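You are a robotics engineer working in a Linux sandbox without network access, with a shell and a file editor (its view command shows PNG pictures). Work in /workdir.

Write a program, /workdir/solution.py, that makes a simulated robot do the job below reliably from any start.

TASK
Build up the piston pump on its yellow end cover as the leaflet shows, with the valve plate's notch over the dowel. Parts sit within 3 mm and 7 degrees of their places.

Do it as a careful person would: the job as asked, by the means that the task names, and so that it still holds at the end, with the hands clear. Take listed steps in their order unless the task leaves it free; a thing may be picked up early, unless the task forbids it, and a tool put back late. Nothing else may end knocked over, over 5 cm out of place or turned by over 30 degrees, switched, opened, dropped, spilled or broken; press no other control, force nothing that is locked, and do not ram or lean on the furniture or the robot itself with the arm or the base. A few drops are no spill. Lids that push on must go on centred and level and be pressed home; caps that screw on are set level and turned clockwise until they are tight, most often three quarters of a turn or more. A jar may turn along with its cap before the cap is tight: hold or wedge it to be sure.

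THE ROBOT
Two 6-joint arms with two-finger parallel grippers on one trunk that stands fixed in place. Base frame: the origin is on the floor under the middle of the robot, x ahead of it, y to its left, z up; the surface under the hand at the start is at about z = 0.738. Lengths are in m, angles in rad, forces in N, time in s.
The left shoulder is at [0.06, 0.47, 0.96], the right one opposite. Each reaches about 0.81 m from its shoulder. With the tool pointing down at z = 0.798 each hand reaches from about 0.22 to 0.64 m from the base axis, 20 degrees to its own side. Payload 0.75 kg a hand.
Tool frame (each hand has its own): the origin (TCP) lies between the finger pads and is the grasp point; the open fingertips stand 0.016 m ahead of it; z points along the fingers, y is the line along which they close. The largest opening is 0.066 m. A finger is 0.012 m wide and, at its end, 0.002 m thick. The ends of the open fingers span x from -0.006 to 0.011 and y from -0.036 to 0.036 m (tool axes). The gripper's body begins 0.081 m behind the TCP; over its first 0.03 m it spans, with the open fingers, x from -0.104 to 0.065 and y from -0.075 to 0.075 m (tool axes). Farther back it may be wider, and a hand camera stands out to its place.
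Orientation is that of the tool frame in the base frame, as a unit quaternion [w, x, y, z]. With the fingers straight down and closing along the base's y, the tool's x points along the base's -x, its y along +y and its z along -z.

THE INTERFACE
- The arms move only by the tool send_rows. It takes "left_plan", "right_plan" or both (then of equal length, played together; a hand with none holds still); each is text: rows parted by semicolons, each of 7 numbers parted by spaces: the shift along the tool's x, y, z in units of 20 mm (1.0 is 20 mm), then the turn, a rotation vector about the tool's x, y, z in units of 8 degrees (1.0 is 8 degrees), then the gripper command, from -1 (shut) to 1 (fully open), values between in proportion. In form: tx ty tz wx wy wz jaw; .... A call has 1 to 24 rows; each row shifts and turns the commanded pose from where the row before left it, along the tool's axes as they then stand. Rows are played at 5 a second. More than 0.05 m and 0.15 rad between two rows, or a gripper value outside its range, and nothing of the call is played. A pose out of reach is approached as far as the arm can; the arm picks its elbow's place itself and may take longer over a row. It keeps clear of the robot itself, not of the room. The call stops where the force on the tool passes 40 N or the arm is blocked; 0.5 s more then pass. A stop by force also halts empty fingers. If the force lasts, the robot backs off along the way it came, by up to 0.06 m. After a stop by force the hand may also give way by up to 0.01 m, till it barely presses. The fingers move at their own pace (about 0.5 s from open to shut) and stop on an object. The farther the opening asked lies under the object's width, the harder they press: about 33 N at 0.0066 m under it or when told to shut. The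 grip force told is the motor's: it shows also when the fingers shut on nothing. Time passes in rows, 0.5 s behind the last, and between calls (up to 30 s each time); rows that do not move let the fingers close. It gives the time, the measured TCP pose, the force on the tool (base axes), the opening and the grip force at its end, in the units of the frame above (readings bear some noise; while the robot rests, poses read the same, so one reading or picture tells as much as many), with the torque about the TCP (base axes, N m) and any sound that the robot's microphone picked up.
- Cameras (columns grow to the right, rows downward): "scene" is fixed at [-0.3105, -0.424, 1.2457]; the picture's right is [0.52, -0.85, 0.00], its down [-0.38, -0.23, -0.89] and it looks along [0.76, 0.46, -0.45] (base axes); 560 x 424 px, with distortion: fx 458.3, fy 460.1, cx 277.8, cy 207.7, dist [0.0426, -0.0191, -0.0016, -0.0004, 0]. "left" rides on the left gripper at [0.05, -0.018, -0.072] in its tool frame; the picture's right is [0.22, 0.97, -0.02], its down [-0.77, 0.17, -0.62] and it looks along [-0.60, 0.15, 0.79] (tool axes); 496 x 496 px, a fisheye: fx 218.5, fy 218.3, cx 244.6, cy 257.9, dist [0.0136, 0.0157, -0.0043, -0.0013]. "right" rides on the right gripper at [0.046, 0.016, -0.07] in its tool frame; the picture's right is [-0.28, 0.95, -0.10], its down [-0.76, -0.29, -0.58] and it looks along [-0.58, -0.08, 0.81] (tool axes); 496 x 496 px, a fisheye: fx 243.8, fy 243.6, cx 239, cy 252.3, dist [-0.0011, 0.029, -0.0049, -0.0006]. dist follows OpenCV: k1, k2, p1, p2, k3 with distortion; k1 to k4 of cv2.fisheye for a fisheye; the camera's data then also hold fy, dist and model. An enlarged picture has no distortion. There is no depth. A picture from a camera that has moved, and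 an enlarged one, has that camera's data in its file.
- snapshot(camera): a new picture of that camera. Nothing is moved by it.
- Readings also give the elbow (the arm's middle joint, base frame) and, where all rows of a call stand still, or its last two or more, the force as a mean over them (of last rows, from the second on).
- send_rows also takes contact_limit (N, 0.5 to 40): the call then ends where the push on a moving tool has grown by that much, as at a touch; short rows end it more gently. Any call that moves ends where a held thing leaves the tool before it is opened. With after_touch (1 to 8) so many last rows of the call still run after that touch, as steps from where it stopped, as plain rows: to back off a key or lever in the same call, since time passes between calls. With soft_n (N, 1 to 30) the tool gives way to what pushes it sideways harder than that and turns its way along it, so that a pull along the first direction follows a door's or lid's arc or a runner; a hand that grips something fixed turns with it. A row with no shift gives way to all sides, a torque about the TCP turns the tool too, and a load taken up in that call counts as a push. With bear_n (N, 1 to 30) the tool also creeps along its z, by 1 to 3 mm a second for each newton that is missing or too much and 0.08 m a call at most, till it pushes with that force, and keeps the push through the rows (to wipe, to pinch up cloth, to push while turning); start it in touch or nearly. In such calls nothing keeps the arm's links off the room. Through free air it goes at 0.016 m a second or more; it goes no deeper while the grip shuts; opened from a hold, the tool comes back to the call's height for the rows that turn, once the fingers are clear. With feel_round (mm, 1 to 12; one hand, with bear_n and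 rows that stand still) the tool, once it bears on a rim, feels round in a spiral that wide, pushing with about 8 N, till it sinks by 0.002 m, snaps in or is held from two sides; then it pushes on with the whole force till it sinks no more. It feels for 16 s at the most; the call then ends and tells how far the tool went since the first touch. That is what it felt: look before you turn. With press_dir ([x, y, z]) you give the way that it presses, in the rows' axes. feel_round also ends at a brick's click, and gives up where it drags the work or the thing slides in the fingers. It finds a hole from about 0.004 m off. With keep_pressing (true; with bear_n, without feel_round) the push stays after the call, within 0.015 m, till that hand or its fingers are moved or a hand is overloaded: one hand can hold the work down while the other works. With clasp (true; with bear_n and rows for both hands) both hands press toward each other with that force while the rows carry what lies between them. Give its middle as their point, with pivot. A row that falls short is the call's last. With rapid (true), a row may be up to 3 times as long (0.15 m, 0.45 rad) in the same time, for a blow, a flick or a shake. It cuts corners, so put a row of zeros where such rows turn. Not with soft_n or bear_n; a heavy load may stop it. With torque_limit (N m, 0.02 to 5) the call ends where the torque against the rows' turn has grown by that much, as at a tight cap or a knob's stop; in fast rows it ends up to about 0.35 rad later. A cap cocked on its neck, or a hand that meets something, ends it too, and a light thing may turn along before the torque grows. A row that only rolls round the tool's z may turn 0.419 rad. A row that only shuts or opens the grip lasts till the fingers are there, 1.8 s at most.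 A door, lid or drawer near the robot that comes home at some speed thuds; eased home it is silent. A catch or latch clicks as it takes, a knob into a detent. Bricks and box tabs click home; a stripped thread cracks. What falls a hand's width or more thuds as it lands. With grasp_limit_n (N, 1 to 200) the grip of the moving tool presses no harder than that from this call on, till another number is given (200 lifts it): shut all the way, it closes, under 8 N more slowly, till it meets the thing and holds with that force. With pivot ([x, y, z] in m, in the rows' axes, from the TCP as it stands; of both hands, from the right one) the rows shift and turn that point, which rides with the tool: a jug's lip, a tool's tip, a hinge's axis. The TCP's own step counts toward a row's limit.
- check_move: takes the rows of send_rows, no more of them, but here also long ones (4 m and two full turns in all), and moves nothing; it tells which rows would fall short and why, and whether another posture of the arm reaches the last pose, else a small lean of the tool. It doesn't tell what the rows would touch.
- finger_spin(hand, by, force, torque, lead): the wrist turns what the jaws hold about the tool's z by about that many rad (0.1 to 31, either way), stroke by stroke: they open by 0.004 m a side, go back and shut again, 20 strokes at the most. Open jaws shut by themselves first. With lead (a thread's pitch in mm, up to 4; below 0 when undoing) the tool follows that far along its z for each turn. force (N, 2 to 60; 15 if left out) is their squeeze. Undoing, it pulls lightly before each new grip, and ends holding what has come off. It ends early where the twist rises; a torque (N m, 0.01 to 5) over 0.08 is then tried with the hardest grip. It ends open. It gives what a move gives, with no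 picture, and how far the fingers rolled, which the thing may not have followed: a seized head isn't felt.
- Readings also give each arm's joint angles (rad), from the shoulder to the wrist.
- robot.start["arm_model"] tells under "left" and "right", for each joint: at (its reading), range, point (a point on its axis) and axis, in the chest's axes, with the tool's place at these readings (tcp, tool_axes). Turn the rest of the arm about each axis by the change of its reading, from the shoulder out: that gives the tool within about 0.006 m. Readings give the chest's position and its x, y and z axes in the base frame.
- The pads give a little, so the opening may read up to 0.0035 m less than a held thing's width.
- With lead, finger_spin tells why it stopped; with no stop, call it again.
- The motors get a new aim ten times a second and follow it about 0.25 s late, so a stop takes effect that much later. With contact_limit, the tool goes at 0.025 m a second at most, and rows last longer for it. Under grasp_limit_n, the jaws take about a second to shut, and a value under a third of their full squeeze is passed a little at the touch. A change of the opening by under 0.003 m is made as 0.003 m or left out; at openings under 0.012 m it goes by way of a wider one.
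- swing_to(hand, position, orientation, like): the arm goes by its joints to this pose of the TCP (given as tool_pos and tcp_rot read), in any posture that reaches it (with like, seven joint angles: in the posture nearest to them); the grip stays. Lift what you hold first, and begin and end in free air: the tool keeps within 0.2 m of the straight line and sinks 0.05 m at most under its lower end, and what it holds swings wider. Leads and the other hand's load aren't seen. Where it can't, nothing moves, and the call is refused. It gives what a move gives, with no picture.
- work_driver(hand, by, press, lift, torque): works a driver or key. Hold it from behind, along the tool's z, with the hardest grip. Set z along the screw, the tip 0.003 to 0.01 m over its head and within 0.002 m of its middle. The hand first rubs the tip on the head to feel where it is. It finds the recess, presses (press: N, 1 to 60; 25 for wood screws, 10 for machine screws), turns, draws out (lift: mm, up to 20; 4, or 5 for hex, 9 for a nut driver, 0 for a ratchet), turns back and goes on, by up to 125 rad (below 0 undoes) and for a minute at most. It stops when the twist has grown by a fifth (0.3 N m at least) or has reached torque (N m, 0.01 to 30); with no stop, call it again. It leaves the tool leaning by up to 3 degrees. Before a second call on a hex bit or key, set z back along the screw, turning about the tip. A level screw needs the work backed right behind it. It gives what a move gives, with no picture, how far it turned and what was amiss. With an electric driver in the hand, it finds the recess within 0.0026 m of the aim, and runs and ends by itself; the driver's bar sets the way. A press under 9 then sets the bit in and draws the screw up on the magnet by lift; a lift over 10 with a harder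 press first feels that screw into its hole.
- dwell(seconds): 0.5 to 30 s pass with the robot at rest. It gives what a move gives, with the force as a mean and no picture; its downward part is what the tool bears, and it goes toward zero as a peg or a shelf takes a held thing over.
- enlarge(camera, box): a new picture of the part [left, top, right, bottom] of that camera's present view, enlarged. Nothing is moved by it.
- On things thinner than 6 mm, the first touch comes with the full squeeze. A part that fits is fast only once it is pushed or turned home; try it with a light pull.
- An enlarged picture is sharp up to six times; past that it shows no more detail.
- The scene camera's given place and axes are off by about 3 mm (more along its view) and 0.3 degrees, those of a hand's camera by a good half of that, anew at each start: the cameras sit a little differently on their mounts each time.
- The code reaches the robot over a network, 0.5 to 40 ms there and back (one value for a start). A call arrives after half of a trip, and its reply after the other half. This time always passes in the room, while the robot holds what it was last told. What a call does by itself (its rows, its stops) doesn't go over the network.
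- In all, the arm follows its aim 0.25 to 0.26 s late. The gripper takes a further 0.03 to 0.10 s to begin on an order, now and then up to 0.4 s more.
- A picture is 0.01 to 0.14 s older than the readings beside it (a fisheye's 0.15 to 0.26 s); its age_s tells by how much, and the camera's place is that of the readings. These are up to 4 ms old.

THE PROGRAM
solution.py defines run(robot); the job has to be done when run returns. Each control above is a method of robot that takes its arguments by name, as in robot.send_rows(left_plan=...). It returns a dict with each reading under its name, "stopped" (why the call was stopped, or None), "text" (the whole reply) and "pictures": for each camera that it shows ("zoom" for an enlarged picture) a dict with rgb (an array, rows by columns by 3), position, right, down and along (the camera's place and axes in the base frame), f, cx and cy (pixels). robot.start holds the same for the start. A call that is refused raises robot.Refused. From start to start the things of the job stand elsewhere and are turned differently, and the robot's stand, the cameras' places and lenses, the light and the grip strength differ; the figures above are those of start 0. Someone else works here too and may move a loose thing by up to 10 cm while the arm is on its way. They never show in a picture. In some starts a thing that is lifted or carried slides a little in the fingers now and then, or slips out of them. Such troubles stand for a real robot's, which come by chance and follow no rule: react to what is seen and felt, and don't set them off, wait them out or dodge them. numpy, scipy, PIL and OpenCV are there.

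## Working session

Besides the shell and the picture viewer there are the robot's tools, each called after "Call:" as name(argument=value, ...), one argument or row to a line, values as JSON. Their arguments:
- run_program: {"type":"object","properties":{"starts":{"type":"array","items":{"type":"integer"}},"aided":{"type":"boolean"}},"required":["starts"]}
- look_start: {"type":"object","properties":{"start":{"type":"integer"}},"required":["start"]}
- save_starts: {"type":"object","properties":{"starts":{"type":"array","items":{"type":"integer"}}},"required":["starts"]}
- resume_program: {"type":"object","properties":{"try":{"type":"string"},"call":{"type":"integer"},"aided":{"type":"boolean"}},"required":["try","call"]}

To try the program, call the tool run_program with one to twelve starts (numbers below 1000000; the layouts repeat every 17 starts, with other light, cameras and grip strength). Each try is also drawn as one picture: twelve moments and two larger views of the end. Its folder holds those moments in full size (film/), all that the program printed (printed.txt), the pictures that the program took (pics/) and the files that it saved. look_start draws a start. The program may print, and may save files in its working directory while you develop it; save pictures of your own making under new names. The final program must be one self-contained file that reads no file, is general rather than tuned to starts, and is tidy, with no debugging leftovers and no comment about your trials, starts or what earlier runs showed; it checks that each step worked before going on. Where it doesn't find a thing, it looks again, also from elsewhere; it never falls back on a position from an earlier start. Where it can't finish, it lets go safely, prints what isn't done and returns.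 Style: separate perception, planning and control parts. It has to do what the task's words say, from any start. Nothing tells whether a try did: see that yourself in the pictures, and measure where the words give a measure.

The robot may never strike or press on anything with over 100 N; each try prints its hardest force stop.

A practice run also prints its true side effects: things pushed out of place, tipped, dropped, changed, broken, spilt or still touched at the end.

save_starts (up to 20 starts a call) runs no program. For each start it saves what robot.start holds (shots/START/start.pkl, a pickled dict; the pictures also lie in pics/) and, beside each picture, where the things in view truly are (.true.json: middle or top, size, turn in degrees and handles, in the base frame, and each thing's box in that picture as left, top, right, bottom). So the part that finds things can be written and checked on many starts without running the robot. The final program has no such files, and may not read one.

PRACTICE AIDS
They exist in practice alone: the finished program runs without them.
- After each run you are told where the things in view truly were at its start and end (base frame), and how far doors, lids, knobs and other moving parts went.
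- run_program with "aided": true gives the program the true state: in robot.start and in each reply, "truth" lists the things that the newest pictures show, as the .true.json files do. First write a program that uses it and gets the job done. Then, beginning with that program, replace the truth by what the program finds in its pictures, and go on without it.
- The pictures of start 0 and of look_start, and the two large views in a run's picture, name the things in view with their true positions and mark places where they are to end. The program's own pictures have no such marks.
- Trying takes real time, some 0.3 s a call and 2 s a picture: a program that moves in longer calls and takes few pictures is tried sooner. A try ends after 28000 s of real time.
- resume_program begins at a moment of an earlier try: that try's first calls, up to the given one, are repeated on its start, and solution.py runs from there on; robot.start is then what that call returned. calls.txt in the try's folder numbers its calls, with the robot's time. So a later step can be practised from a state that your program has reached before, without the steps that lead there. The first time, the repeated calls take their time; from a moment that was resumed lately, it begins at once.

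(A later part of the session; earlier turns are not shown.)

```bash
cd /workdir && cat src/10_geometry.py src/20_parts.py src/30_views.py
```

```text
"""Build up the rotating group of an axial piston pump on its end cover.

The parts go on in the leaflet's order: valve plate, drive shaft, cylinder barrel, spring, ball
guide, retainer plate, seven pistons, thrust plate.

Geometry     rigid motions, the arms' kinematics and the shapes of the hand and the parts.
Perception   finds parts by fitting their edges in the hand cameras' pictures, and learns from
             the same fits how far the hands truly lie from their readings.
Planning     chooses hands, grips and paths that are within reach and clear of everything.
Control      drives the soft arms along those paths and closes the loop on their readings.
Job          looks, picks, fits and checks, one part after the other.
"""
import itertools
from copy import copy
from dataclasses import dataclass, replace

import cv2
import numpy as np
from scipy.spatial.transform import Rotation

# ------------------------------------------------------------------------------------------------
# Geometry
# ------------------------------------------------------------------------------------------------

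MM = 1e-3
DEG = np.pi / 180
TURN = 2 * np.pi
UP = np.array([0.0, 0.0, 1.0])
SIDE = {"left": -1, "right": 1}
OTHER = {"left": "right", "right": "left"}
norm = np.linalg.norm


def rot_x(angle):
    c, s = np.cos(angle), np.sin(angle)
    return np.array([[1, 0, 0], [0, c, -s], [0, s, c]])


def rot_y(angle):
    c, s = np.cos(angle), np.sin(angle)
    return np.array([[c, 0, s], [0, 1, 0], [-s, 0, c]])


def rot_z(angle):
    c, s = np.cos(angle), np.sin(angle)
    return np.array([[c, -s, 0], [s, c, 0], [0, 0, 1]])


def wrap(angle, period=TURN):
    return (angle + period / 2) % period - period / 2


def skew(v):
    return np.array([[0, -v[2], v[1]], [v[2], 0, -v[0]], [-v[1], v[0], 0]])


def make_pose(rotation, position=(0, 0, 0)):
    pose = np.eye(4)
    pose[:3, :3] = rotation
    pose[:3, 3] = position
    return pose


def upright(position, yaw=0.0):
    return make_pose(rot_z(yaw), position)


def shifted(pose, shift):
    return make_pose(pose[:3, :3], pose[:3, 3] + shift)


def inverse(pose):
    return make_pose(pose[:3, :3].T, -pose[:3, 3] @ pose[:3, :3])


def apply(pose, points):
    return np.asarray(points) @ pose[:3, :3].T + pose[:3, 3]


def to_pose(motion):
    """The pose given by a shift and a rotation vector."""
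    return make_pose(cv2.Rodrigues(np.array(motion[3:], float))[0], motion[:3])


def to_motion(pose):
    """The shift and the rotation vector of a pose."""
    r = pose[:3, :3]
    axis = np.array([r[2, 1] - r[1, 2], r[0, 2] - r[2, 0], r[1, 0] - r[0, 1]]) / 2
    sine = norm(axis) + 1e-15
    return np.concatenate([pose[:3, 3], axis * np.arctan2(sine, (np.trace(r) - 1) / 2) / sine])


def adjoint(pose):
    """Carries small motions from the pose's own axes into the outer frame."""
    matrix = np.zeros((6, 6))
    matrix[:3, :3] = matrix[3:, 3:] = pose[:3, :3]
    matrix[:3, 3:] = skew(pose[:3, 3]) @ pose[:3, :3]
    return matrix


def yaw_of(pose):
    return np.arctan2(pose[1, 0] - pose[0, 1], pose[0, 0] + pose[1, 1])


def with_yaw(pose, yaw):
    """The pose, turned about its own z."""
    return pose @ upright((0, 0, 0), yaw - yaw_of(pose))


def tilt_of(pose):
    return np.arctan2(norm(pose[:2, 2]), pose[2, 2])


def lies(pose):
    return tilt_of(pose) > 65 * DEG


def level_distance(a, b):
    return norm(a[:2, 3] - b[:2, 3])


def direction(heading):
    return np.array([np.cos(heading), np.sin(heading), 0.0])


def tool_rotation(heading, lean):
    """Fingers down, leaning toward the heading, with the hand's camera on top."""
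    return rot_z(heading) @ rot_y(-lean) @ np.diag([1.0, -1.0, -1.0])


def heading_of(tool):
    return np.arctan2(tool[0, 1], -tool[1, 1])


class Chain:
    """Nominal kinematics of one arm."""

    UPPER_ARM = np.hypot(0.3, 0.05955)
    ELBOW_BEND = np.arctan2(0.05955, 0.3)
    FOREARM = 0.3
    HAND = 0.19974
    ELBOW_MASS, WRIST_MASS, HAND_MASS = 0.85, 0.55, 0.6
    LOWER = np.array([-3.02, -1.78, 0.25, -3.02, -1.8, -3.02])
    UPPER = np.array([3.02, 1.205, 3.07, 3.02, 2.16, 3.02])

    def __init__(self, hand):
        self.side = SIDE[hand]
        self.shoulder = np.array([0.06, -self.side * 0.47, 0.96])

    def _links(self, q):
        base = rot_z(self.side * q[0])
        elbow = self.shoulder + base @ rot_y(q[1] + self.ELBOW_BEND)[:, 2] * self.UPPER_ARM
        forearm = base @ rot_y(q[1] + q[2] - np.pi / 2) @ rot_x(self.side * q[3])
        wrist = elbow + forearm[:, 0] * self.FOREARM
        hand = forearm @ rot_y(q[4] + np.pi / 2) @ rot_z(self.side * q[5])
        return base, elbow, forearm, wrist, make_pose(hand, wrist + hand[:, 2] * self.HAND)

    def _axes(self, base, forearm, tool):
        return np.array([self.side * UP, base[:, 1], base[:, 1],
                         self.side * forearm[:, 0], forearm[:, 1], self.side * tool[:3, 2]])

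    def forward(self, q):
        return self._links(q)[-1]

    def screws(self, q):
        """Each joint's motion per radian, as columns in the base frame."""
        base, elbow, forearm, wrist, tool = self._links(q)
        axes = self._axes(base, forearm, tool)
        points = np.array([self.shoulder, self.shoulder, elbow, wrist, wrist, wrist])
        return np.vstack([np.cross(points, axes).T, axes.T])

    def weight_torques(self, q, load):
        """Joint torques from the weight of the arm and of its load (kg)."""
        base, elbow, forearm, wrist, tool = self._links(q)
        mass = self.WRIST_MASS + self.HAND_MASS + load
        at_wrist = (self.HAND_MASS * (apply(tool, [-0.025, 0, -0.09]) - wrist)
                    + load * (tool[:3, 3] - wrist))
        at_elbow = at_wrist + mass * (wrist - elbow)
        at_shoulder = at_elbow + (mass + self.ELBOW_MASS) * (elbow - self.shoulder)
        moments = np.array([at_shoulder, at_shoulder, at_elbow, at_wrist, at_wrist, at_wrist])
        axes = self._axes(base, forearm, tool)
        return 9.81 * (axes[:, 1] * moments[:, 0] - axes[:, 0] * moments[:, 1])

    def wrist(self, tool):
        """The wrist's bearing, distance and height, seen from the shoulder."""
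        x, y, z = tool[:3, 3] - tool[:3, 2] * self.HAND - self.shoulder
        return np.array([np.arctan2(y, x), np.hypot(x, y), z])

    def bearing(self, position):
        return np.arctan2(position[1] - self.shoulder[1], position[0] - self.shoulder[0])

    def solve(self, tool):
        """Joint angles for a tool pose; out of reach, the arm is stretched toward it."""
        bearing, distance, height = self.wrist(tool)
        a, b = self.UPPER_ARM, self.FOREARM
        span = min(max(np.hypot(distance, height), 0.05), a + b - 1e-6)
        shoulder = np.arctan2(distance, height) - np.arccos((a * a + span**2 - b * b) / (2 * a * span))
        elbow = np.arccos((span**2 - a * a - b * b) / (2 * a * b))
        m = (rot_z(bearing) @ rot_y(shoulder + elbow - np.pi / 2)).T @ tool[:3, :3]
        return np.array([self.side * bearing, shoulder - self.ELBOW_BEND, elbow + self.ELBOW_BEND,
                         self.side * np.arctan2(m[1, 2], -m[2, 2]),
                         np.arctan2(np.hypot(m[1, 2], m[2, 2]), m[0, 2]),
                         self.side * np.arctan2(m[0, 1], -m[0, 0])])


CHAINS = {hand: Chain(hand) for hand in SIDE}

FULL_OPENING = 0.066
FINGER_END = 0.016


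def finger_section(back, opening, side):
    """Corners, in the tool frame, of a finger's cross-section that far back from its end."""
    low, high = -0.8 * MM - 0.38 * back, 9.2 * MM + 0.22 * back
    inner, outer = opening / 2 + 0.08 * back, opening / 2 + 1.6 * MM + 0.38 * back
    return np.array([[x, side * y, FINGER_END - back]
                     for x, y in ((low, inner), (high, inner), (high, outer), (low, outer))])


@dataclass
class Solid:
    """A prism hanging down from its pose: a rectangle of the half sizes, grown by the radius."""

    pose: np.ndarray
    height: float
    radius: float = 0.0
    half: tuple = (0.0, 0.0)

    def distances(self, points):
        local = (points - self.pose[:3, 3]) @ self.pose[:3, :3]
        x, y = abs(local[:, 0]) - self.half[0], abs(local[:, 1]) - self.half[1]
        aside = corner_distance(x, y) - self.radius
        return corner_distance(aside, abs(local[:, 2] + self.height / 2) - self.height / 2)

    def aside(self, point):
        """How far a point lies outside the prism's footprint."""
        return corner_distance(*(abs(apply(inverse(self.pose), point)[:2]) - self.half)) - self.radius


def corner_distance(a, b):
    return np.hypot(np.maximum(a, 0), np.maximum(b, 0)) + np.minimum(np.maximum(a, b), 0)


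def arc(radius, z=0.0, centre=(0.0, 0.0), start=0.0, end=TURN, polarity=0, wall=0.0, bevel=0.0):
    """Edge samples on a level arc given in mm: position, tangent, polarity, wall and bevel.

    The polarity is 1 where the inside is known to be the brighter side, -1 for the outside.
    A wall of that depth under the arc faces outward, or inward if negative; where the camera
    sees it, the outline runs along its foot. A bevel, signed likewise, shows either of its edges.
    """
    count = int(np.clip(5 * radius, 30, 90) * (end - start) / TURN)
    angle = start + (np.arange(count) + 0.5) * (end - start) / count
    c, s, one = np.cos(angle), np.sin(angle), np.ones(count)
    return np.column_stack([(centre[0] + radius * c) * MM, (centre[1] + radius * s) * MM,
                            z * MM * one, -s, c, 0 * one, np.outer(one, [polarity, wall * MM, bevel * MM])])


def cylinder_points(radius, height, rings=2):
    rim = arc(radius / MM)[::2, :3]
    return np.vstack([rim - depth * UP for depth in np.linspace(0, height, rings)])


def line(start, end, count=6):
    """Edge samples on a straight line given in mm."""
    start, along = np.array(start) * MM, np.subtract(end, start) * MM
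    return np.array([[*(start + along * (i + 0.5) / count), *(along / norm(along)), 0, 0, 0]
                     for i in range(count)])


BORES = [19.5 * MM * direction(TURN / 4 + i * TURN / 7) for i in range(7)]
DOWEL = np.array([0.0, -25.0, 3.0]) * MM


def bore_edges(radius):
    return np.vstack([arc(radius, centre=bore / MM, bevel=5.87 - radius) for bore in BORES])


@dataclass(eq=False)
class Kind:
    """A kind of part. Its frame lies in the middle of its top face, with z up."""

    name: str
    radius: float
    height: float
    curves: list              # groups of edge samples, all of which show on the real thing
    berth: float = 0.0        # how far a pedestal raises it over the board, or the rack lets it sink
    hole: float = 0.0
    mass: float = 0.0
    symmetry: int = 0         # number of equal turns; 0 for a plain round part
    tint: int = 0             # 1 if it is more red than blue, -1 if more blue than red
    grip_depth: float = 0.0   # how far under the top the fingers end
    seated: float = 0.0       # height of its top over the cover's face in the finished pump

    def __post_init__(self):
        self.edges = np.vstack(self.curves)
        self.relief = (abs(self.edges[:, 7]) - self.edges[:, 2]).max()
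        self.groups = np.repeat(np.arange(len(self.curves)), [len(c) for c in self.curves])
        self.keyed = self.symmetry == 1
        self.wide = self.radius > 0.02
        self.slender = self.height > 4 * self.radius

    def edges_from(self, eye):
        """The edge samples as they show from a point in the part's frame."""
        edges = self.edges.copy()
        outward = np.cross(edges[:, 3:6], UP)
        facing = ((eye - edges[:, :3]) * outward).sum(1) * edges[:, 7] > 0
        edges[facing, 2] -= abs(edges[facing, 7])
        return edges


@dataclass(eq=False)
class Profile(Kind):
    """A slender part seen from the side. Its frame lies in its middle, with x toward the part's top."""

    bands: tuple = ()         # where, along x and in mm, brass or splines begin and end
    splined: bool = False
    slope: float = 0.0        # of its axis, when it lies on something level

    def edges_from(self, eye):
        roll = rot_x(np.arctan2(eye[1], eye[2]))
        return np.hstack([self.edges[:, :3] @ roll, self.edges[:, 3:6] @ roll, self.edges[:, 6:]])

    @property
    def to_part(self):
        """The part's own frame."""
        return make_pose(rot_y(TURN / 4), (self.radius, 0, 0))


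def flanks(radius, start, end):
    """Edge samples on the outline of a cylinder along x, given in mm."""
    return np.vstack([line((start, y, 0), (end, y, 0), 4 + int(end - start) // 3) for y in (-radius, radius)])


def girdle(radius, x, span=TURN / 3, polarity=0):
    """Edge samples on the upper part of a circle round x, given in mm."""
    edges = arc(radius, x, start=np.pi - span / 2, end=np.pi + span / 2, polarity=polarity)
    return np.hstack([edges[:, :3] @ rot_y(-TURN / 4), edges[:, 3:6] @ rot_y(-TURN / 4), edges[:, 6:]])


ON_PEDESTAL, IN_RACK = 9 * MM, -26 * MM
WIDEST_SPIGOT = 10 * MM

COVER = Kind("end cover", 70 * MM, 32 * MM,
             [arc(40.9), np.vstack([arc(4.15, centre=c, polarity=-1)
                                    for c in itertools.product((-44, 44), repeat=2)])],
             hole=30 * MM, symmetry=4, tint=1)
VALVE = Kind("valve plate", 29 * MM, 8 * MM,
             [arc(28.5, start=-80 * DEG, end=260 * DEG, bevel=0.4), arc(13.3, bevel=-1.1),
              np.vstack([arc(r, start=a - 48 * DEG, end=a + 48 * DEG)
                         for r in (16.1, 23) for a in (0, np.pi)]),
              np.vstack([line((-3, -28, 0), (-3, -23.5, 0)), line((3, -28, 0), (3, -23.5, 0)),
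                         line((-2.5, -23, 0), (2.5, -23, 0))])],
             ON_PEDESTAL, hole=12 * MM, mass=0.1, symmetry=1, grip_depth=4.8 * MM, seated=8 * MM)
SHAFT = Kind("drive shaft", 7.5 * MM, 130 * MM, [arc(5.5), arc(7.5, z=-2)],
             IN_RACK, mass=0.17, grip_depth=20 * MM, seated=108 * MM)
BARREL = Kind("cylinder barrel", 29 * MM, 44 * MM,
              [arc(28.45, bevel=0.45), arc(8.9, bevel=-1.05), bore_edges(6.6)],
              hole=8 * MM, mass=0.5, symmetry=7, grip_depth=20 * MM, seated=52 * MM)
SPRING = Kind("spring", 11 * MM, 12 * MM,
              [arc(10.8, z=-1.3, polarity=1, wall=9.4), arc(8.32, z=-1.3, polarity=-1, wall=-9.4)],
              hole=8 * MM, mass=0.01, tint=-1, grip_depth=9 * MM, seated=64 * MM)
GUIDE = Kind("ball guide", 12 * MM, 16 * MM, [arc(7.86), arc(8.87), arc(11.82, z=-8, wall=8)],
             hole=8 * MM, mass=0.02, tint=1, grip_depth=13.5 * MM, seated=80 * MM)
RETAINER = Kind("retainer plate", 29 * MM, 5 * MM,
                [arc(28.5, bevel=0.4), arc(10.3, bevel=-0.45), bore_edges(6.25)],
                ON_PEDESTAL, hole=10 * MM, mass=0.05, symmetry=7, grip_depth=9.5 * MM, seated=77 * MM)
PISTON = Kind("piston", 7.5 * MM, 55 * MM,
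              [arc(7.05, bevel=0.4), arc(5.2, polarity=-1), arc(4.37, polarity=1)],
              IN_RACK, mass=0.04, tint=1, grip_depth=7 * MM, seated=82 * MM)
THRUST = Kind("thrust plate", 29 * MM, 10 * MM, [arc(28.45, bevel=0.45), arc(9.5, bevel=-1.5)],
< truncated lines 371-445 >
        corners = [[*(middle + half * np.array(side)), 1] for side in itertools.product((-1, 1), repeat=2)]
        inner = np.sort(self.project(corners), axis=0)[1:3]
        return [int(round(value)) for value in np.clip(inner, 0, self.size - 1).ravel()]


@dataclass
class Stance:
    """How an arm stood when it took a picture."""

    hand: str
    joints: np.ndarray
    load: float


class View:
    """A hand camera's picture, with a mask of the pixels where nothing is known to hide a plane."""

    def __init__(self, picture, stance, mount, opening, plane):
        self.rgb = np.asarray(picture["rgb"], np.uint8)
        self.lens = Lens(picture)
        self.stance = stance
        self.plane = plane
        self.clear = np.zeros(self.rgb.shape[:2], np.uint8)
        self.clear[3:-3, 3:-3] = 1
        if self.lens.fisheye is not None:
            rows, columns = np.indices(self.clear.shape)
            radius = np.hypot(columns - self.lens.centre[0], rows - self.lens.centre[1])
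            self.clear[radius > Lens.FIELD * self.lens.focal[0]] = 0
        for side in (-1, 1):
            sections = [apply(inverse(mount), finger_section(back, opening, side))
                        for back in np.linspace(-0.001, 0.075, 13)]
            for near, far in zip(sections, sections[1:]):
                self.hide(np.vstack([near, far]), margin=0.008)

    def hide(self, points, margin=0.003):
        """Masks a convex body, given by points in the camera's frame, with a margin in rad."""
        heights = apply(inverse(self.plane), points)[:, 2:]
        if heights.max() > 1.5 * MM:
            pixels = self.lens.project(points - np.minimum(heights, 0) * self.plane[:3, 2])
            hull = cv2.convexHull(np.clip(pixels, -2e4, 2e4).astype(np.int32))
            cv2.fillConvexPoly(self.clear, hull, 0)
            cv2.polylines(self.clear, [hull], True, 0, int(2 * margin * self.lens.focal[0]) + 1)

    def hide_cylinder(self, top, radius, height):
        self.hide(apply(top, cylinder_points(radius, height)))

    def shows(self, points):
        return sample(self.clear, self.lens.project(points)[None])[0] > 0

    def blueness(self):
        """A view of how blue each pixel is, in which shadows and highlights have no edges."""
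        _, green, blue = cv2.split(cv2.GaussianBlur(self.rgb.astype(np.float32), (0, 0), 0.7) + 15)
        view = copy(self)
        view.rgb = cv2.merge([100 * np.log(blue / green)] * 3)
        return view

    def flatten(self, plane, half, step):
        """The picture and its mask, drawn onto a square of the plane (a pose in the camera's frame)."""
        count = int(round(half / step))
        ticks = np.arange(-count, count + 1) * step
        points = (plane[:3, 3] + ticks[None, :, None] * plane[:3, 0]
                  + ticks[:, None, None] * plane[:3, 1])
        pixels = self.lens.project(points)
        image = self.rgb.astype(np.float32)
        shrink = step * self.lens.focal[0] / norm(plane[:3, 3])
        if shrink > 1.3:
            image = cv2.GaussianBlur(image, (0, 0), 0.4 * shrink)
        return sample(image, pixels), sample(self.clear, pixels)


def gradients(image, blur):
    smooth = cv2.GaussianBlur(image.astype(np.float32), (0, 0), blur)
    return cv2.Scharr(smooth, -1, 1, 0) / 32, cv2.Scharr(smooth, -1, 0, 1) / 32


def edge_field(image, clear):
    """Each pixel's edge direction as a doubled angle, of length one where the edge is distinct."""
    gx, gy = gradients(image, 0.6)
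    add = np.ones((1, 3), np.float32)
    xx, yy, xy = (cv2.transform(product, add) for product in (gx * gx, gy * gy, gx * gy))
    weight = clear / (xx + yy + 40)
    return cv2.merge([(xx - yy) * weight, 2 * xy * weight])


def edge_template(kind, yaw, eye, step):
    """The edge field that a part would leave on the plane of its top, seen from the eye."""
    turned = kind.edges_from(eye @ rot_z(yaw))[:, :3] @ rot_z(yaw).T
    flat = eye[:2] + (turned[:, :2] - eye[:2]) * (eye[2] / (eye[2] - turned[:, 2:]))
    angle = 2 * (np.arctan2(kind.edges[:, 4], kind.edges[:, 3]) + yaw) + np.pi
    reach = int(kind.radius / step) + 3
    cells = np.clip(np.round(flat / step).astype(int) + reach, 0, 2 * reach)
    template = np.zeros((2 * reach + 1, 2 * reach + 1, 2), np.float32)
    np.add.at(template, (cells[:, 1], cells[:, 0]), np.column_stack([np.cos(angle), np.sin(angle)]))
    return cv2.GaussianBlur(template, (0, 0), 0.6) / len(angle)


def match_scores(field, kind, yaws, eye, step):
    """For each cell of an edge field, how well the part fits there and at which of the yaws."""
    templates = [edge_template(kind, yaw, eye, step) for yaw in yaws]
    reach = len(templates[0]) // 2
    padded = cv2.copyMakeBorder(field, reach, reach, reach, reach, cv2.BORDER_CONSTANT)
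    scores = np.array([cv2.matchTemplate(padded, t, cv2.TM_CCORR) for t in templates])
    return scores.max(0), np.asarray(yaws)[scores.argmax(0)]


def peaks(scores, count, spacing):
    """The best cells (row, column) of a score map, no two nearer than the spacing."""
    scores = scores.copy()
    for _ in range(count):
        row, column = np.unravel_index(scores.argmax(), scores.shape)
        yield row, column
        cv2.circle(scores, (int(column), int(row)), int(spacing), -1, -1)


def all_yaws(kind, spacing):
    if not kind.symmetry:
        return [0.0]
    period = TURN / kind.symmetry
    return wrap(np.linspace(0, period, int(np.ceil(period / spacing)), endpoint=False), period)


def search(view, kind, guess, reach, yaws):
    """The likeliest pose of a part in the plane of the guess, within that reach of it."""
    step = kind.radius / 28
    field = edge_field(*view.flatten(guess, kind.radius + reach, step))
    scores, best_yaw = match_scores(field, kind, yaws, inverse(guess)[:3, 3], step)
    offsets = (np.dstack(np.indices(scores.shape)[::-1]) - len(scores) // 2) * step
    scores[norm(offsets, axis=2) > reach] = -1
    cell = np.unravel_index(scores.argmax(), scores.shape)
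    return guess @ upright([*offsets[cell], 0], best_yaw[cell])


def candidates(view, kind, plane, half, count):
    """Scores and poses of the places in a square of a plane that look most like a part's top."""
    step = max(kind.radius / 24, norm(plane[:3, 3]) / 300)
    image, clear = view.flatten(plane, half + kind.radius, step)
    scores, yaws = match_scores(edge_field(image, clear), kind, all_yaws(kind, (20 if kind is VALVE else 7) * DEG),
                                inverse(plane)[:3, 3], step)
    face = cylinder_points((kind.radius + kind.hole) / 2, 0, 1)[:, :2] / step
    for row, column in peaks(scores, count, kind.radius / step):
        own, around = np.median(sample(image, np.array([face, 3 * face]) + [column, row]), axis=1)
        hollow = not kind.hole and own.sum() < 0.4 * around.sum()
        offset = (np.array([column, row]) - len(scores) // 2) * step
        if kind.tint * (own[0] - own[2]) >= 0 and not hollow and norm(offset) < half:
            yield scores[row, column], plane @ upright([*offset, 0], yaws[row, column])


@dataclass
class Fit:
    """A part's pose in a camera's frame.

    The edges' misfit after a small motion in the part's own axes is weights @ motion + misfit.
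    """

    pose: np.ndarray
    weights: np.ndarray
    misfit: np.ndarray
    quality: float
    stance: Stance

    def residual(self, pose):
        return self.weights @ to_motion(inverse(self.pose) @ pose) + self.misfit

    def blend(self, guess, spread):
        """The pose that agrees best with the edges and with a guess of that spread."""
        rows = np.vstack([self.weights, np.diag(1 / np.asarray(spread))])
        wanted = np.concatenate([-self.residual(guess), np.zeros(6)])
        return guess @ to_pose(np.linalg.lstsq(rows, wanted, rcond=None)[0])


def spread_of(level, height, tilt, yaw):
    return np.array([level, level, height, tilt, tilt, yaw])


def project_edges(lens, edges, pose):
    """Pixels and normals of edge samples, and their shift along these per motion of the part."""
    points, tangents = apply(pose, edges[:, :3]), edges[:, 3:6] @ pose[:3, :3].T
    flat = points[:, :2] / points[:, 2:]
    along = (tangents[:, :2] - flat * tangents[:, 2:]) * lens.focal
    normals = along[:, ::-1] * [1, -1] / norm(along, axis=1, keepdims=True)
    scaled = normals * lens.focal
    slope = (np.column_stack([scaled, -(scaled * flat).sum(1)]) / points[:, 2:]) @ pose[:3, :3]
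    return lens.project(points), normals, np.hstack([slope, np.cross(edges[:, :3], slope)])


def find_edges(slopes, pixels, normals, polarity, reach):
    """For each sample, the distance to the best edge along its normal, and whether there is one."""
    steps = np.arange(-np.ceil(reach.max()) - 1, np.ceil(reach.max()) + 1.1, 0.5)
    probes = pixels[:, None] + steps[None, :, None] * normals[:, None]
    gx, gy = (sample(slope, probes) for slope in slopes)
    across = gx * normals[:, None, :1] + gy * normals[:, None, 1:]
    strength = norm(across, axis=2)
    usable = ((strength**2 > 0.8 * (gx**2 + gy**2).sum(2)) & (strength > 1.8)
              & (across.sum(2) * polarity[:, None] >= 0) & (abs(steps) <= reach))
    crest = (strength >= np.roll(strength, 1, 1)) & (strength > np.roll(strength, -1, 1))
    score = usable * crest * np.sqrt(strength) * np.exp(-0.7 * (steps / reach)**2)
    best, rows = np.clip(score.argmax(1), 2, len(steps) - 3), np.arange(len(pixels))
    before, at, after = (strength[rows, best + i] for i in (-2, 0, 2))
    fine = np.clip(0.5 * (before - after) / np.minimum(before - 2 * at + after, -1e-3), -0.7, 0.7)
    return steps[best] + fine, score.max(1) > 0


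def fit_edges(view, kind, guess, spread):
    """Refines a part's pose in an enlarged picture; None if too little of it shows."""
    slopes = gradients(view.rgb, 0.8)
    pixel = norm(guess[:3, 3]) / view.lens.focal[0]
    tolerance = max(1.0, 0.16 * MM / pixel)
    widest = max((0.3 * MM + kind.radius / 18) / pixel, 2 * tolerance)
    pose = guess
    for reach in np.geomspace(widest, 2 * tolerance, 7):
        edges = kind.edges_from(inverse(pose)[:3, 3])
        shown = view.shows(apply(pose, edges[:, :3]))
        if shown.mean() < 0.25:
            return None
        edges = edges[shown]
        pixels, normals, jacobian = project_edges(view.lens, edges, pose)
        bevel = np.cross(edges[:, 3:6], UP) * edges[:, 8:] - abs(edges[:, 8:]) * UP
        half = (jacobian[:, :3] * bevel).sum(1) / 2
        across, found = find_edges(slopes, pixels + half[:, None] * normals, normals, edges[:, 6],
                                   reach + abs(half[:, None]))
        motion, drift = np.zeros(6), to_motion(inverse(guess) @ pose)
        for _ in range(4):
            offset = across - abs(half) * np.sign(across - jacobian @ motion)
            weight = found / (1 + (4 * (offset - jacobian @ motion) / reach)**2) / tolerance**2
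            information = (jacobian.T * weight) @ jacobian
            motion = np.linalg.solve(information + np.diag(spread**-2.0),
                                     jacobian.T @ (weight * offset) - drift / spread**2)
        pose = pose @ to_pose(motion)
    rest = offset - jacobian @ motion
    good = found & (abs(rest) < tolerance + kind.radius / 250 / pixel)
    shares = [good[kind.groups[shown] == group].mean() for group in range(len(kind.curves))
              if (kind.groups[shown] == group).sum() >= 6]
    values, axes = np.linalg.eigh(information + 1e-6 * np.eye(6))
    weights = (axes * np.sqrt(values)).T
    misfit = -np.linalg.solve(weights.T, jacobian.T @ (weight * rest))
    # An edge seen a little too wide or narrow all round reads as a change of distance.
    blur = weights[:, :3] @ inverse(pose)[:3, 3] * (0.03 * MM + 0.15 * pixel) / kind.radius
    soften = np.linalg.inv(np.linalg.cholesky(np.eye(6) + np.outer(blur, blur)))
    quality = (good.mean() + min(shares, default=0)) / 2 * min(1.0, 0.6 + shown.mean())
    return Fit(pose, soften @ weights, soften @ misfit, quality, view.stance)


def best_fit(fits):
    return max(filter(None, fits), key=lambda fit: fit.quality, default=None)


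def locate(view, kind, guess, reach, yaws, lifts, tilt):
    """The best fit of a part near a guess, or None.

    It is tried at each of the lifts along the line of sight and, if it may lie askew, tipped to all sides.
    """
    spread, eye = spread_of(3 * MM, 5 * MM, tilt, 0.1), inverse(guess)[:3, 3]
    view = view.blueness() if kind is SPRING else view
    tips = [np.zeros(3), *(tilt * direction(sixth * TURN / 6) for sixth in range(6) if tilt >= ASKEW)]
    starts = [guess @ to_pose([*(lift * eye / eye[2]), *tip]) for lift in lifts for tip in tips]
    return best_fit(fit_edges(view, kind, search(view, kind, start, reach, yaws), spread) for start in starts)


def locate_swung(view, hanging):
    """The best fit of a held piston that may have swung about y through its head, or None."""
    head, spread = upright((HELD_PISTON.radius, 0, 0)), np.array([1.2 * MM] * 3 + [0.1 * DEG, 3 * DEG, 2 * DEG])
    guesses = [hanging @ head @ make_pose(rot_y(swing) @ rot_z(lean)) @ inverse(head)
               for swing in np.arange(-24, 25, 3) * DEG for lean in np.array([-3, 0, 3]) * DEG]
    return best_fit(fit_edges(view, HELD_PISTON, guess, spread) for guess in guesses)


def band_score(view, profile, pose):
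    """How well the brass or the splines of a part that is seen from the side show where they should."""
    along, across = np.arange(-profile.radius / MM + 2, profile.radius / MM + 12), np.arange(-3.6, 3.7, 0.3)
    points = np.array([[(x, y, 0) for x in along] for y in across]) * MM
    eye = inverse(pose)[:3, 3] * [0, 1, 1]
    pixels = view.lens.project(apply(pose, points + 0.8 * profile.height * eye / norm(eye)))
    strip = np.log(sample(view.rgb, pixels) + 15.0)
    grooves = cv2.morphologyEx(strip.mean(2), cv2.MORPH_BLACKHAT, np.ones((7, 1), np.uint8))
    seen = (8 * grooves if profile.splined else strip[..., 0] - strip[..., 2]).mean(0)
    spread = np.cov(seen, np.searchsorted(profile.bands, along) % 2)
    return spread[0, 1] / np.sqrt((spread[0, 0] + 0.1**2) * spread[1, 1])


def right_way_round(view, profile, pose):
    """The band score and the pose of a lying part, turned end for end if that agrees better."""
    return max(((band_score(view, profile, each), each) for each in (pose, pose @ upright((0, 0, 0), np.pi))),
               key=lambda option: option[0])


def dowel_scores(view, cover):
    """How sharply something stands out at each of the four places where the dowel may be."""
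    scores = np.full(4, np.nan)
    for quarter in range(4):
        plane = cover @ upright(rot_z(quarter * TURN / 4) @ DOWEL)
        image, clear = view.flatten(plane, 5 * MM, 0.4 * MM)
        if clear.all():
            grey = np.log(image.mean(2) + 30)
            detail = cv2.GaussianBlur(grey, (0, 0), 0.8) - cv2.GaussianBlur(grey, (0, 0), 2.0)
            scores[quarter] = abs(detail[6:-6, 6:-6]).mean()
    return scores
```

```bash
cd /workdir && sed -n 128,160p src/20_parts.py; sed -n 1,50p src/30_views.py; cat src/35_calibration.py src/38_chart.py
```

```text
              IN_RACK, mass=0.04, tint=1, grip_depth=7 * MM, seated=82 * MM)
THRUST = Kind("thrust plate", 29 * MM, 10 * MM, [arc(28.45, bevel=0.45), arc(9.5, bevel=-1.5)],
              ON_PEDESTAL, hole=8 * MM, mass=0.18, grip_depth=11.5 * MM, seated=92 * MM)


def rotor(count):
    """The retainer with that many pistons home in it; its frame lies level with their heads."""
    holes = [arc(6.25, -5, bore / MM, bevel=-0.38) for bore in BORES[count:]]
    heads = [arc(radius, 0, bore / MM, polarity=polarity)
             for bore in BORES[:count] for radius, polarity in ((5.2, -1), (4.37, 1))]
    return Kind("retainer plate", 29 * MM, 10 * MM, [np.vstack([arc(28.5, -5, bevel=0.4), *holes, *heads])])


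ROTORS = [rotor(count) for count in range(8)]
PROFILES = {
    PISTON: Profile("piston", 27.5 * MM, 6.5 * MM,
                    [np.vstack([flanks(5.5, -25, 15), girdle(5.5, -25.5), girdle(3.5, -27.5)]),
                     np.vstack([flanks(5.5, 15.5, 22), flanks(7.5, 22.7, 27),
                                girdle(5.5, 15.3), girdle(7.5, 22.5), girdle(7.2, 27.4)])],
                    symmetry=1, grip_depth=10 * MM, bands=(15.3, 27.5), slope=2.3 * DEG),
    SHAFT: Profile("drive shaft", 65 * MM, 7.5 * MM,
                   [flanks(7.5, -62, 62), np.vstack([girdle(7.5, -63), girdle(7.5, 63)])],
                   symmetry=2, grip_depth=68 * MM, bands=(-32, 6, 51, 64), splined=True)}
HELD_PISTON = replace(PROFILES[PISTON], curves=[
    *PROFILES[PISTON].curves, np.vstack([girdle(5.2, 27.5, TURN, -1), girdle(4.37, 27.5, TURN, 1)])])
ORDER = [VALVE, SHAFT, BARREL, SPRING, GUIDE, RETAINER, *[PISTON] * 7, THRUST]
MOST_DISTINCT_FIRST = [VALVE, RETAINER, BARREL, THRUST, PISTON, SPRING, GUIDE, SHAFT]

BOARD_SIZE = (0.19, 0.27, 0.009)
RACK_SIZE = (0.096, 0.176, 0.03)
LEAFLET_STAND, LEAFLET_HEIGHT, LEAFLET_SLOPE = (0.193, 0.42), 0.297, 63 * DEG


# ------------------------------------------------------------------------------------------------
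# Perception: pictures and edge fitting
# ------------------------------------------------------------------------------------------------

LEVEL, ASKEW = 0.5 * DEG, 9 * DEG


def sample(image, pixels):
    """Bilinear samples of an image at a 2-D array of pixel positions; zero outside."""
    return cv2.remap(image, pixels.astype(np.float32), None, cv2.INTER_LINEAR)


def camera_pose(picture):
    u, _, v = np.linalg.svd(np.array([picture["right"], picture["down"], picture["along"]]).T)
    return make_pose(u @ v, picture["position"])


class Lens:
    """Maps points in a camera's frame to pixels."""

    FIELD = 1.08    # the usable angle from the axis
    WIDEST = 1.7    # the same for an enlarged picture, as a tangent

    def __init__(self, picture):
        self.focal = np.array([picture["f"], picture.get("fy", picture["f"])])
        self.centre = np.array([picture["cx"], picture["cy"]]) - 0.5
        self.fisheye = picture["dist"] if picture.get("model") == "fisheye" else None
        self.size = picture["rgb"].shape[0]

    def project(self, points):
        points = np.asarray(points)
        if self.fisheye is None:
            scale = 1 / np.maximum(points[..., 2], MM)
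        else:
            radius = np.hypot(points[..., 0], points[..., 1]) + 1e-12
            angle = np.minimum(np.arctan2(radius, points[..., 2]), 1.6)
            scale = angle * np.polyval([*self.fisheye[::-1], 1], angle**2) / radius
        return points[..., :2] * scale[..., None] * self.focal + self.centre

    def box_round(self, points):
        """The box to enlarge, so that the undistorted picture shows the points and is still sharp."""
        flat = np.clip(points[:, :2] / np.maximum(points[:, 2:], MM), -self.WIDEST, self.WIDEST)
        half = max(np.ptp(flat, axis=0).max() / 2, self.size / 12 / self.focal[0])
        middle = np.clip((flat.min(0) + flat.max(0)) / 2, half - self.WIDEST, self.WIDEST - half)
        corners = [[*(middle + half * np.array(side)), 1] for side in itertools.product((-1, 1), repeat=2)]
        inner = np.sort(self.project(corners), axis=0)[1:3]
        return [int(round(value)) for value in np.clip(inner, 0, self.size - 1).ravel()]



# ------------------------------------------------------------------------------------------------
# Perception: where the hands truly are
# ------------------------------------------------------------------------------------------------

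@dataclass(eq=False)
class Landmark:
    """An upright part for as long as it stands in one place."""

    state: np.ndarray   # x, y, z, yaw
    level: float        # height of its top over the table

    @property
    def pose(self):
        return upright(self.state[:3], self.state[3])


class Calibration:
    """Adjusts the arms' errors, the table's height and the landmarks to all sightings at once."""

    OFFSET, YIELD, MOUNT, BASE = (slice(6 * i, 6 * i + 6) for i in range(4))
    ARM_SPREAD = np.concatenate([np.array([1.2, 0.7, 0.7, 2.5, 2.5, 2.5]) * DEG,
                                 np.array([0.01, 0.1, 0.15, 0.6, 0.6, 0.6]) * DEG,
                                 [0.9 * MM] * 3, [0.2 * DEG] * 3, [3 * MM] * 3, [0.3 * DEG] * 3])
    CAMERA_NOISE = np.array([0.5 * MM] * 3 + [0.14 * DEG] * 3)
    USUAL_TABLE = 0.738
    ARMS = {"left": slice(0, 24), "right": slice(24, 48)}
    TABLE = 48

    def __init__(self, mounts):
        self.nominal_mounts = mounts
        self.errors = {hand: np.zeros(24) for hand in SIDE}
        self.table = self.USUAL_TABLE
        self.landmarks = []
        self.sightings = []

    def base(self, hand):
        shoulder = upright(CHAINS[hand].shoulder)
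        return shoulder @ to_pose(self.errors[hand][self.BASE]) @ inverse(shoulder)

    def mount(self, hand):
        return self.nominal_mounts[hand] @ to_pose(self.errors[hand][self.MOUNT])

    def _joint_errors(self, hand, joints, load):
        errors = self.errors[hand]
        return errors[self.OFFSET] + errors[self.YIELD] * CHAINS[hand].weight_torques(joints, load)

    def tool(self, stance):
        """The tool's true pose."""
        joints = stance.joints + self._joint_errors(stance.hand, stance.joints, stance.load)
        return self.base(stance.hand) @ CHAINS[stance.hand].forward(joints)

    def camera(self, stance):
        return self.tool(stance) @ self.mount(stance.hand)

    def joints(self, hand, tool, load=0.0):
        """The joint readings at which the tool truly has that pose."""
        joints = CHAINS[hand].solve(inverse(self.base(hand)) @ tool)
        return joints - self._joint_errors(hand, joints, load)

    def add(self, fit, landmark):
        if landmark not in self.landmarks:
            self.landmarks.append(landmark)
        noise = fit.weights @ adjoint(inverse(fit.pose)) * self.CAMERA_NOISE
        soften = np.linalg.inv(np.linalg.cholesky(np.eye(6) + noise @ noise.T))
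        self.sightings.append((fit, soften, landmark))
        for _ in range(8):
            if self._improve() < 1e-3:
                break

    def _camera_jacobian(self, stance, camera):
        chain = CHAINS[stance.hand]
        screws = chain.screws(stance.joints + self.errors[stance.hand][self.OFFSET])
        return np.hstack([screws, screws * chain.weight_torques(stance.joints, stance.load),
                          adjoint(camera), adjoint(upright(chain.shoulder))])

    def _improve(self):
        """One robust Gauss-Newton step; returns its size."""
        places = {mark: self.TABLE + 1 + 4 * i + np.arange(4) for i, mark in enumerate(self.landmarks)}
        spread = np.concatenate([self.ARM_SPREAD, self.ARM_SPREAD, [0.012],
                                 *[[0.05, 0.05, 0.02, 0.1]] * len(places)])
        normal = np.diag(spread**-2.0)
        gradient = normal @ np.concatenate([self.errors["left"], self.errors["right"],
                                            [self.table - self.USUAL_TABLE], np.zeros(4 * len(places))])

        def include(columns, jacobian, residual):
            weight = 1 / (1 + residual @ residual / 12)
            normal[np.ix_(columns, columns)] += weight * jacobian.T @ jacobian
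            gradient[columns] += weight * jacobian.T @ residual

        for mark, columns in places.items():
            gap = mark.state[2:3] - self.table - mark.level
            include([self.TABLE, columns[2]], np.array([[-1, 1]]) / (0.4 * MM), gap / (0.4 * MM))
        cameras = {}
        for fit, soften, mark in self.sightings:
            key = fit.stance.joints.tobytes()
            if key not in cameras:
                camera = self.camera(fit.stance)
                cameras[key] = inverse(camera), self._camera_jacobian(fit.stance, camera)
            to_camera, camera_jacobian = cameras[key]
            pose = mark.pose
            own = np.zeros((6, 4))
            own[:3, :3], own[5, 3] = pose[:3, :3].T, 1
            jacobian = np.hstack([-adjoint(inverse(pose)) @ camera_jacobian, own])
            include(np.r_[self.ARMS[fit.stance.hand], places[mark]], soften @ fit.weights @ jacobian,
                    soften @ fit.residual(to_camera @ pose))
        step = -np.linalg.solve(normal, gradient)
        for hand, columns in self.ARMS.items():
            self.errors[hand] += step[columns]
        self.table += step[self.TABLE]
        for mark, columns in places.items():
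            mark.state += step[columns]
        return abs(step[:self.TABLE]).max()


# ------------------------------------------------------------------------------------------------
# Perception: the bare table and the fixtures on it
# ------------------------------------------------------------------------------------------------

class Chart:
    """A map of where the table's own colour has been seen."""

    STEP, HALF, MIDDLE = 4 * MM, 0.68, np.array([0.55, 0.0])

    def __init__(self):
        count = int(round(self.HALF / self.STEP))
        self.places = (np.dstack(np.indices((2 * count + 1,) * 2)[::-1]) - count) * self.STEP + self.MIDDLE
        self.unlikeness = np.full(self.places.shape[:2], np.nan)

    def add(self, view, camera, table):
        """Takes in a view, taking the table's colour from the greener of the places known to be bare."""
        image, clear = view.flatten(inverse(camera) @ upright([*self.MIDDLE, table]), self.HALF, self.STEP)
        red, green, blue = np.log(image + 10).transpose(2, 0, 1)
        colours = np.dstack([red - green, blue - green, 0.1 * (red + green + blue)])
        distance = norm(self.places - camera[:2, 3], axis=2)
        bare = self.cover < 0
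        below = colours[(clear > 0) & (distance < 0.28) & (bare if bare.any() else True)]
        if len(below) < 300:
            return
        table_colour = np.median(below[below[:, 0] <= np.percentile(below[:, 0], 75 if bare.any() else 40)], axis=0)
        seen = (clear > 0) & (distance < 1.9 * (camera[2, 3] - table))
        self.unlikeness = np.fmin(self.unlikeness, np.where(seen, norm(colours - table_colour, axis=2), np.nan))

    @property
    def cover(self):
        """1 where something hides the table or it ends, -1 where it is bare, 0 where it was not seen."""
        return np.nan_to_num(np.clip((self.unlikeness - 0.13) / 0.06, -1, 1)).astype(np.float32)

    def rectangle(self, size, taken):
        """The footprint of that size which stands out best, apart from the solids already taken."""
        cover = self.cover
        for solid in taken:
            points = np.insert(self.places.reshape(-1, 2), 2, solid.pose[2, 3], axis=1)
            cover[solid.distances(points).reshape(cover.shape) < 0.012] = -0.5
        half, border = np.array(size[:2]) / 2, 0.024
        reach = int((norm(half) + border) / self.STEP)
        cells = (np.dstack(np.indices((2 * reach + 1,) * 2)[::-1]) - reach) * self.STEP
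        cover = np.pad(cover, reach)
        options = []
        for yaw in np.arange(-90, 90, 2.5) * DEG:
            outside = (abs(cells @ rot_z(yaw)[:2, :2]) - half).max(axis=2)
            template = (-np.sign(outside) * (abs(outside) < border)).astype(np.float32)
            _, score, _, (column, row) = cv2.minMaxLoc(cv2.matchTemplate(cover, template, cv2.TM_CCORR))
            options.append((score, upright([*self.places[row, column], 0], yaw)))
        return max(options, key=lambda option: option[0])[1]

    def fixtures(self, table, cover):
        """The parts board, the rack and the leaflet, which leans away from the end cover."""
        solids = []
        for size in (BOARD_SIZE, RACK_SIZE):
            pose = shifted(self.rectangle(size, [cover, *solids]), (table + size[2]) * UP)
            solids.append(Solid(pose, size[2], half=(size[0] / 2, size[1] / 2)))
        stand = shifted(self.rectangle(LEAFLET_STAND, [cover, *solids]), table * UP)
        if apply(inverse(stand), cover.pose[:3, 3])[0] > 0:
            stand = stand @ upright((0, 0, 0), np.pi)
        sheet = (stand @ make_pose(rot_y(-LEAFLET_SLOPE), (-LEAFLET_STAND[0] / 2, 0, 0))
                 @ upright((LEAFLET_HEIGHT / 2, 0, 0)))
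        return [*solids, Solid(sheet, 0.12, 4 * MM, (LEAFLET_HEIGHT / 2, LEAFLET_STAND[1] / 2))]

    def open_places(self, room):
        """Places on a coarse grid with at least that much bare table all round."""
        distance = cv2.distanceTransform((self.cover < 0).astype(np.uint8), cv2.DIST_L2, 5) * self.STEP
        return self.places[::5, ::5][distance[::5, ::5] > room]
```

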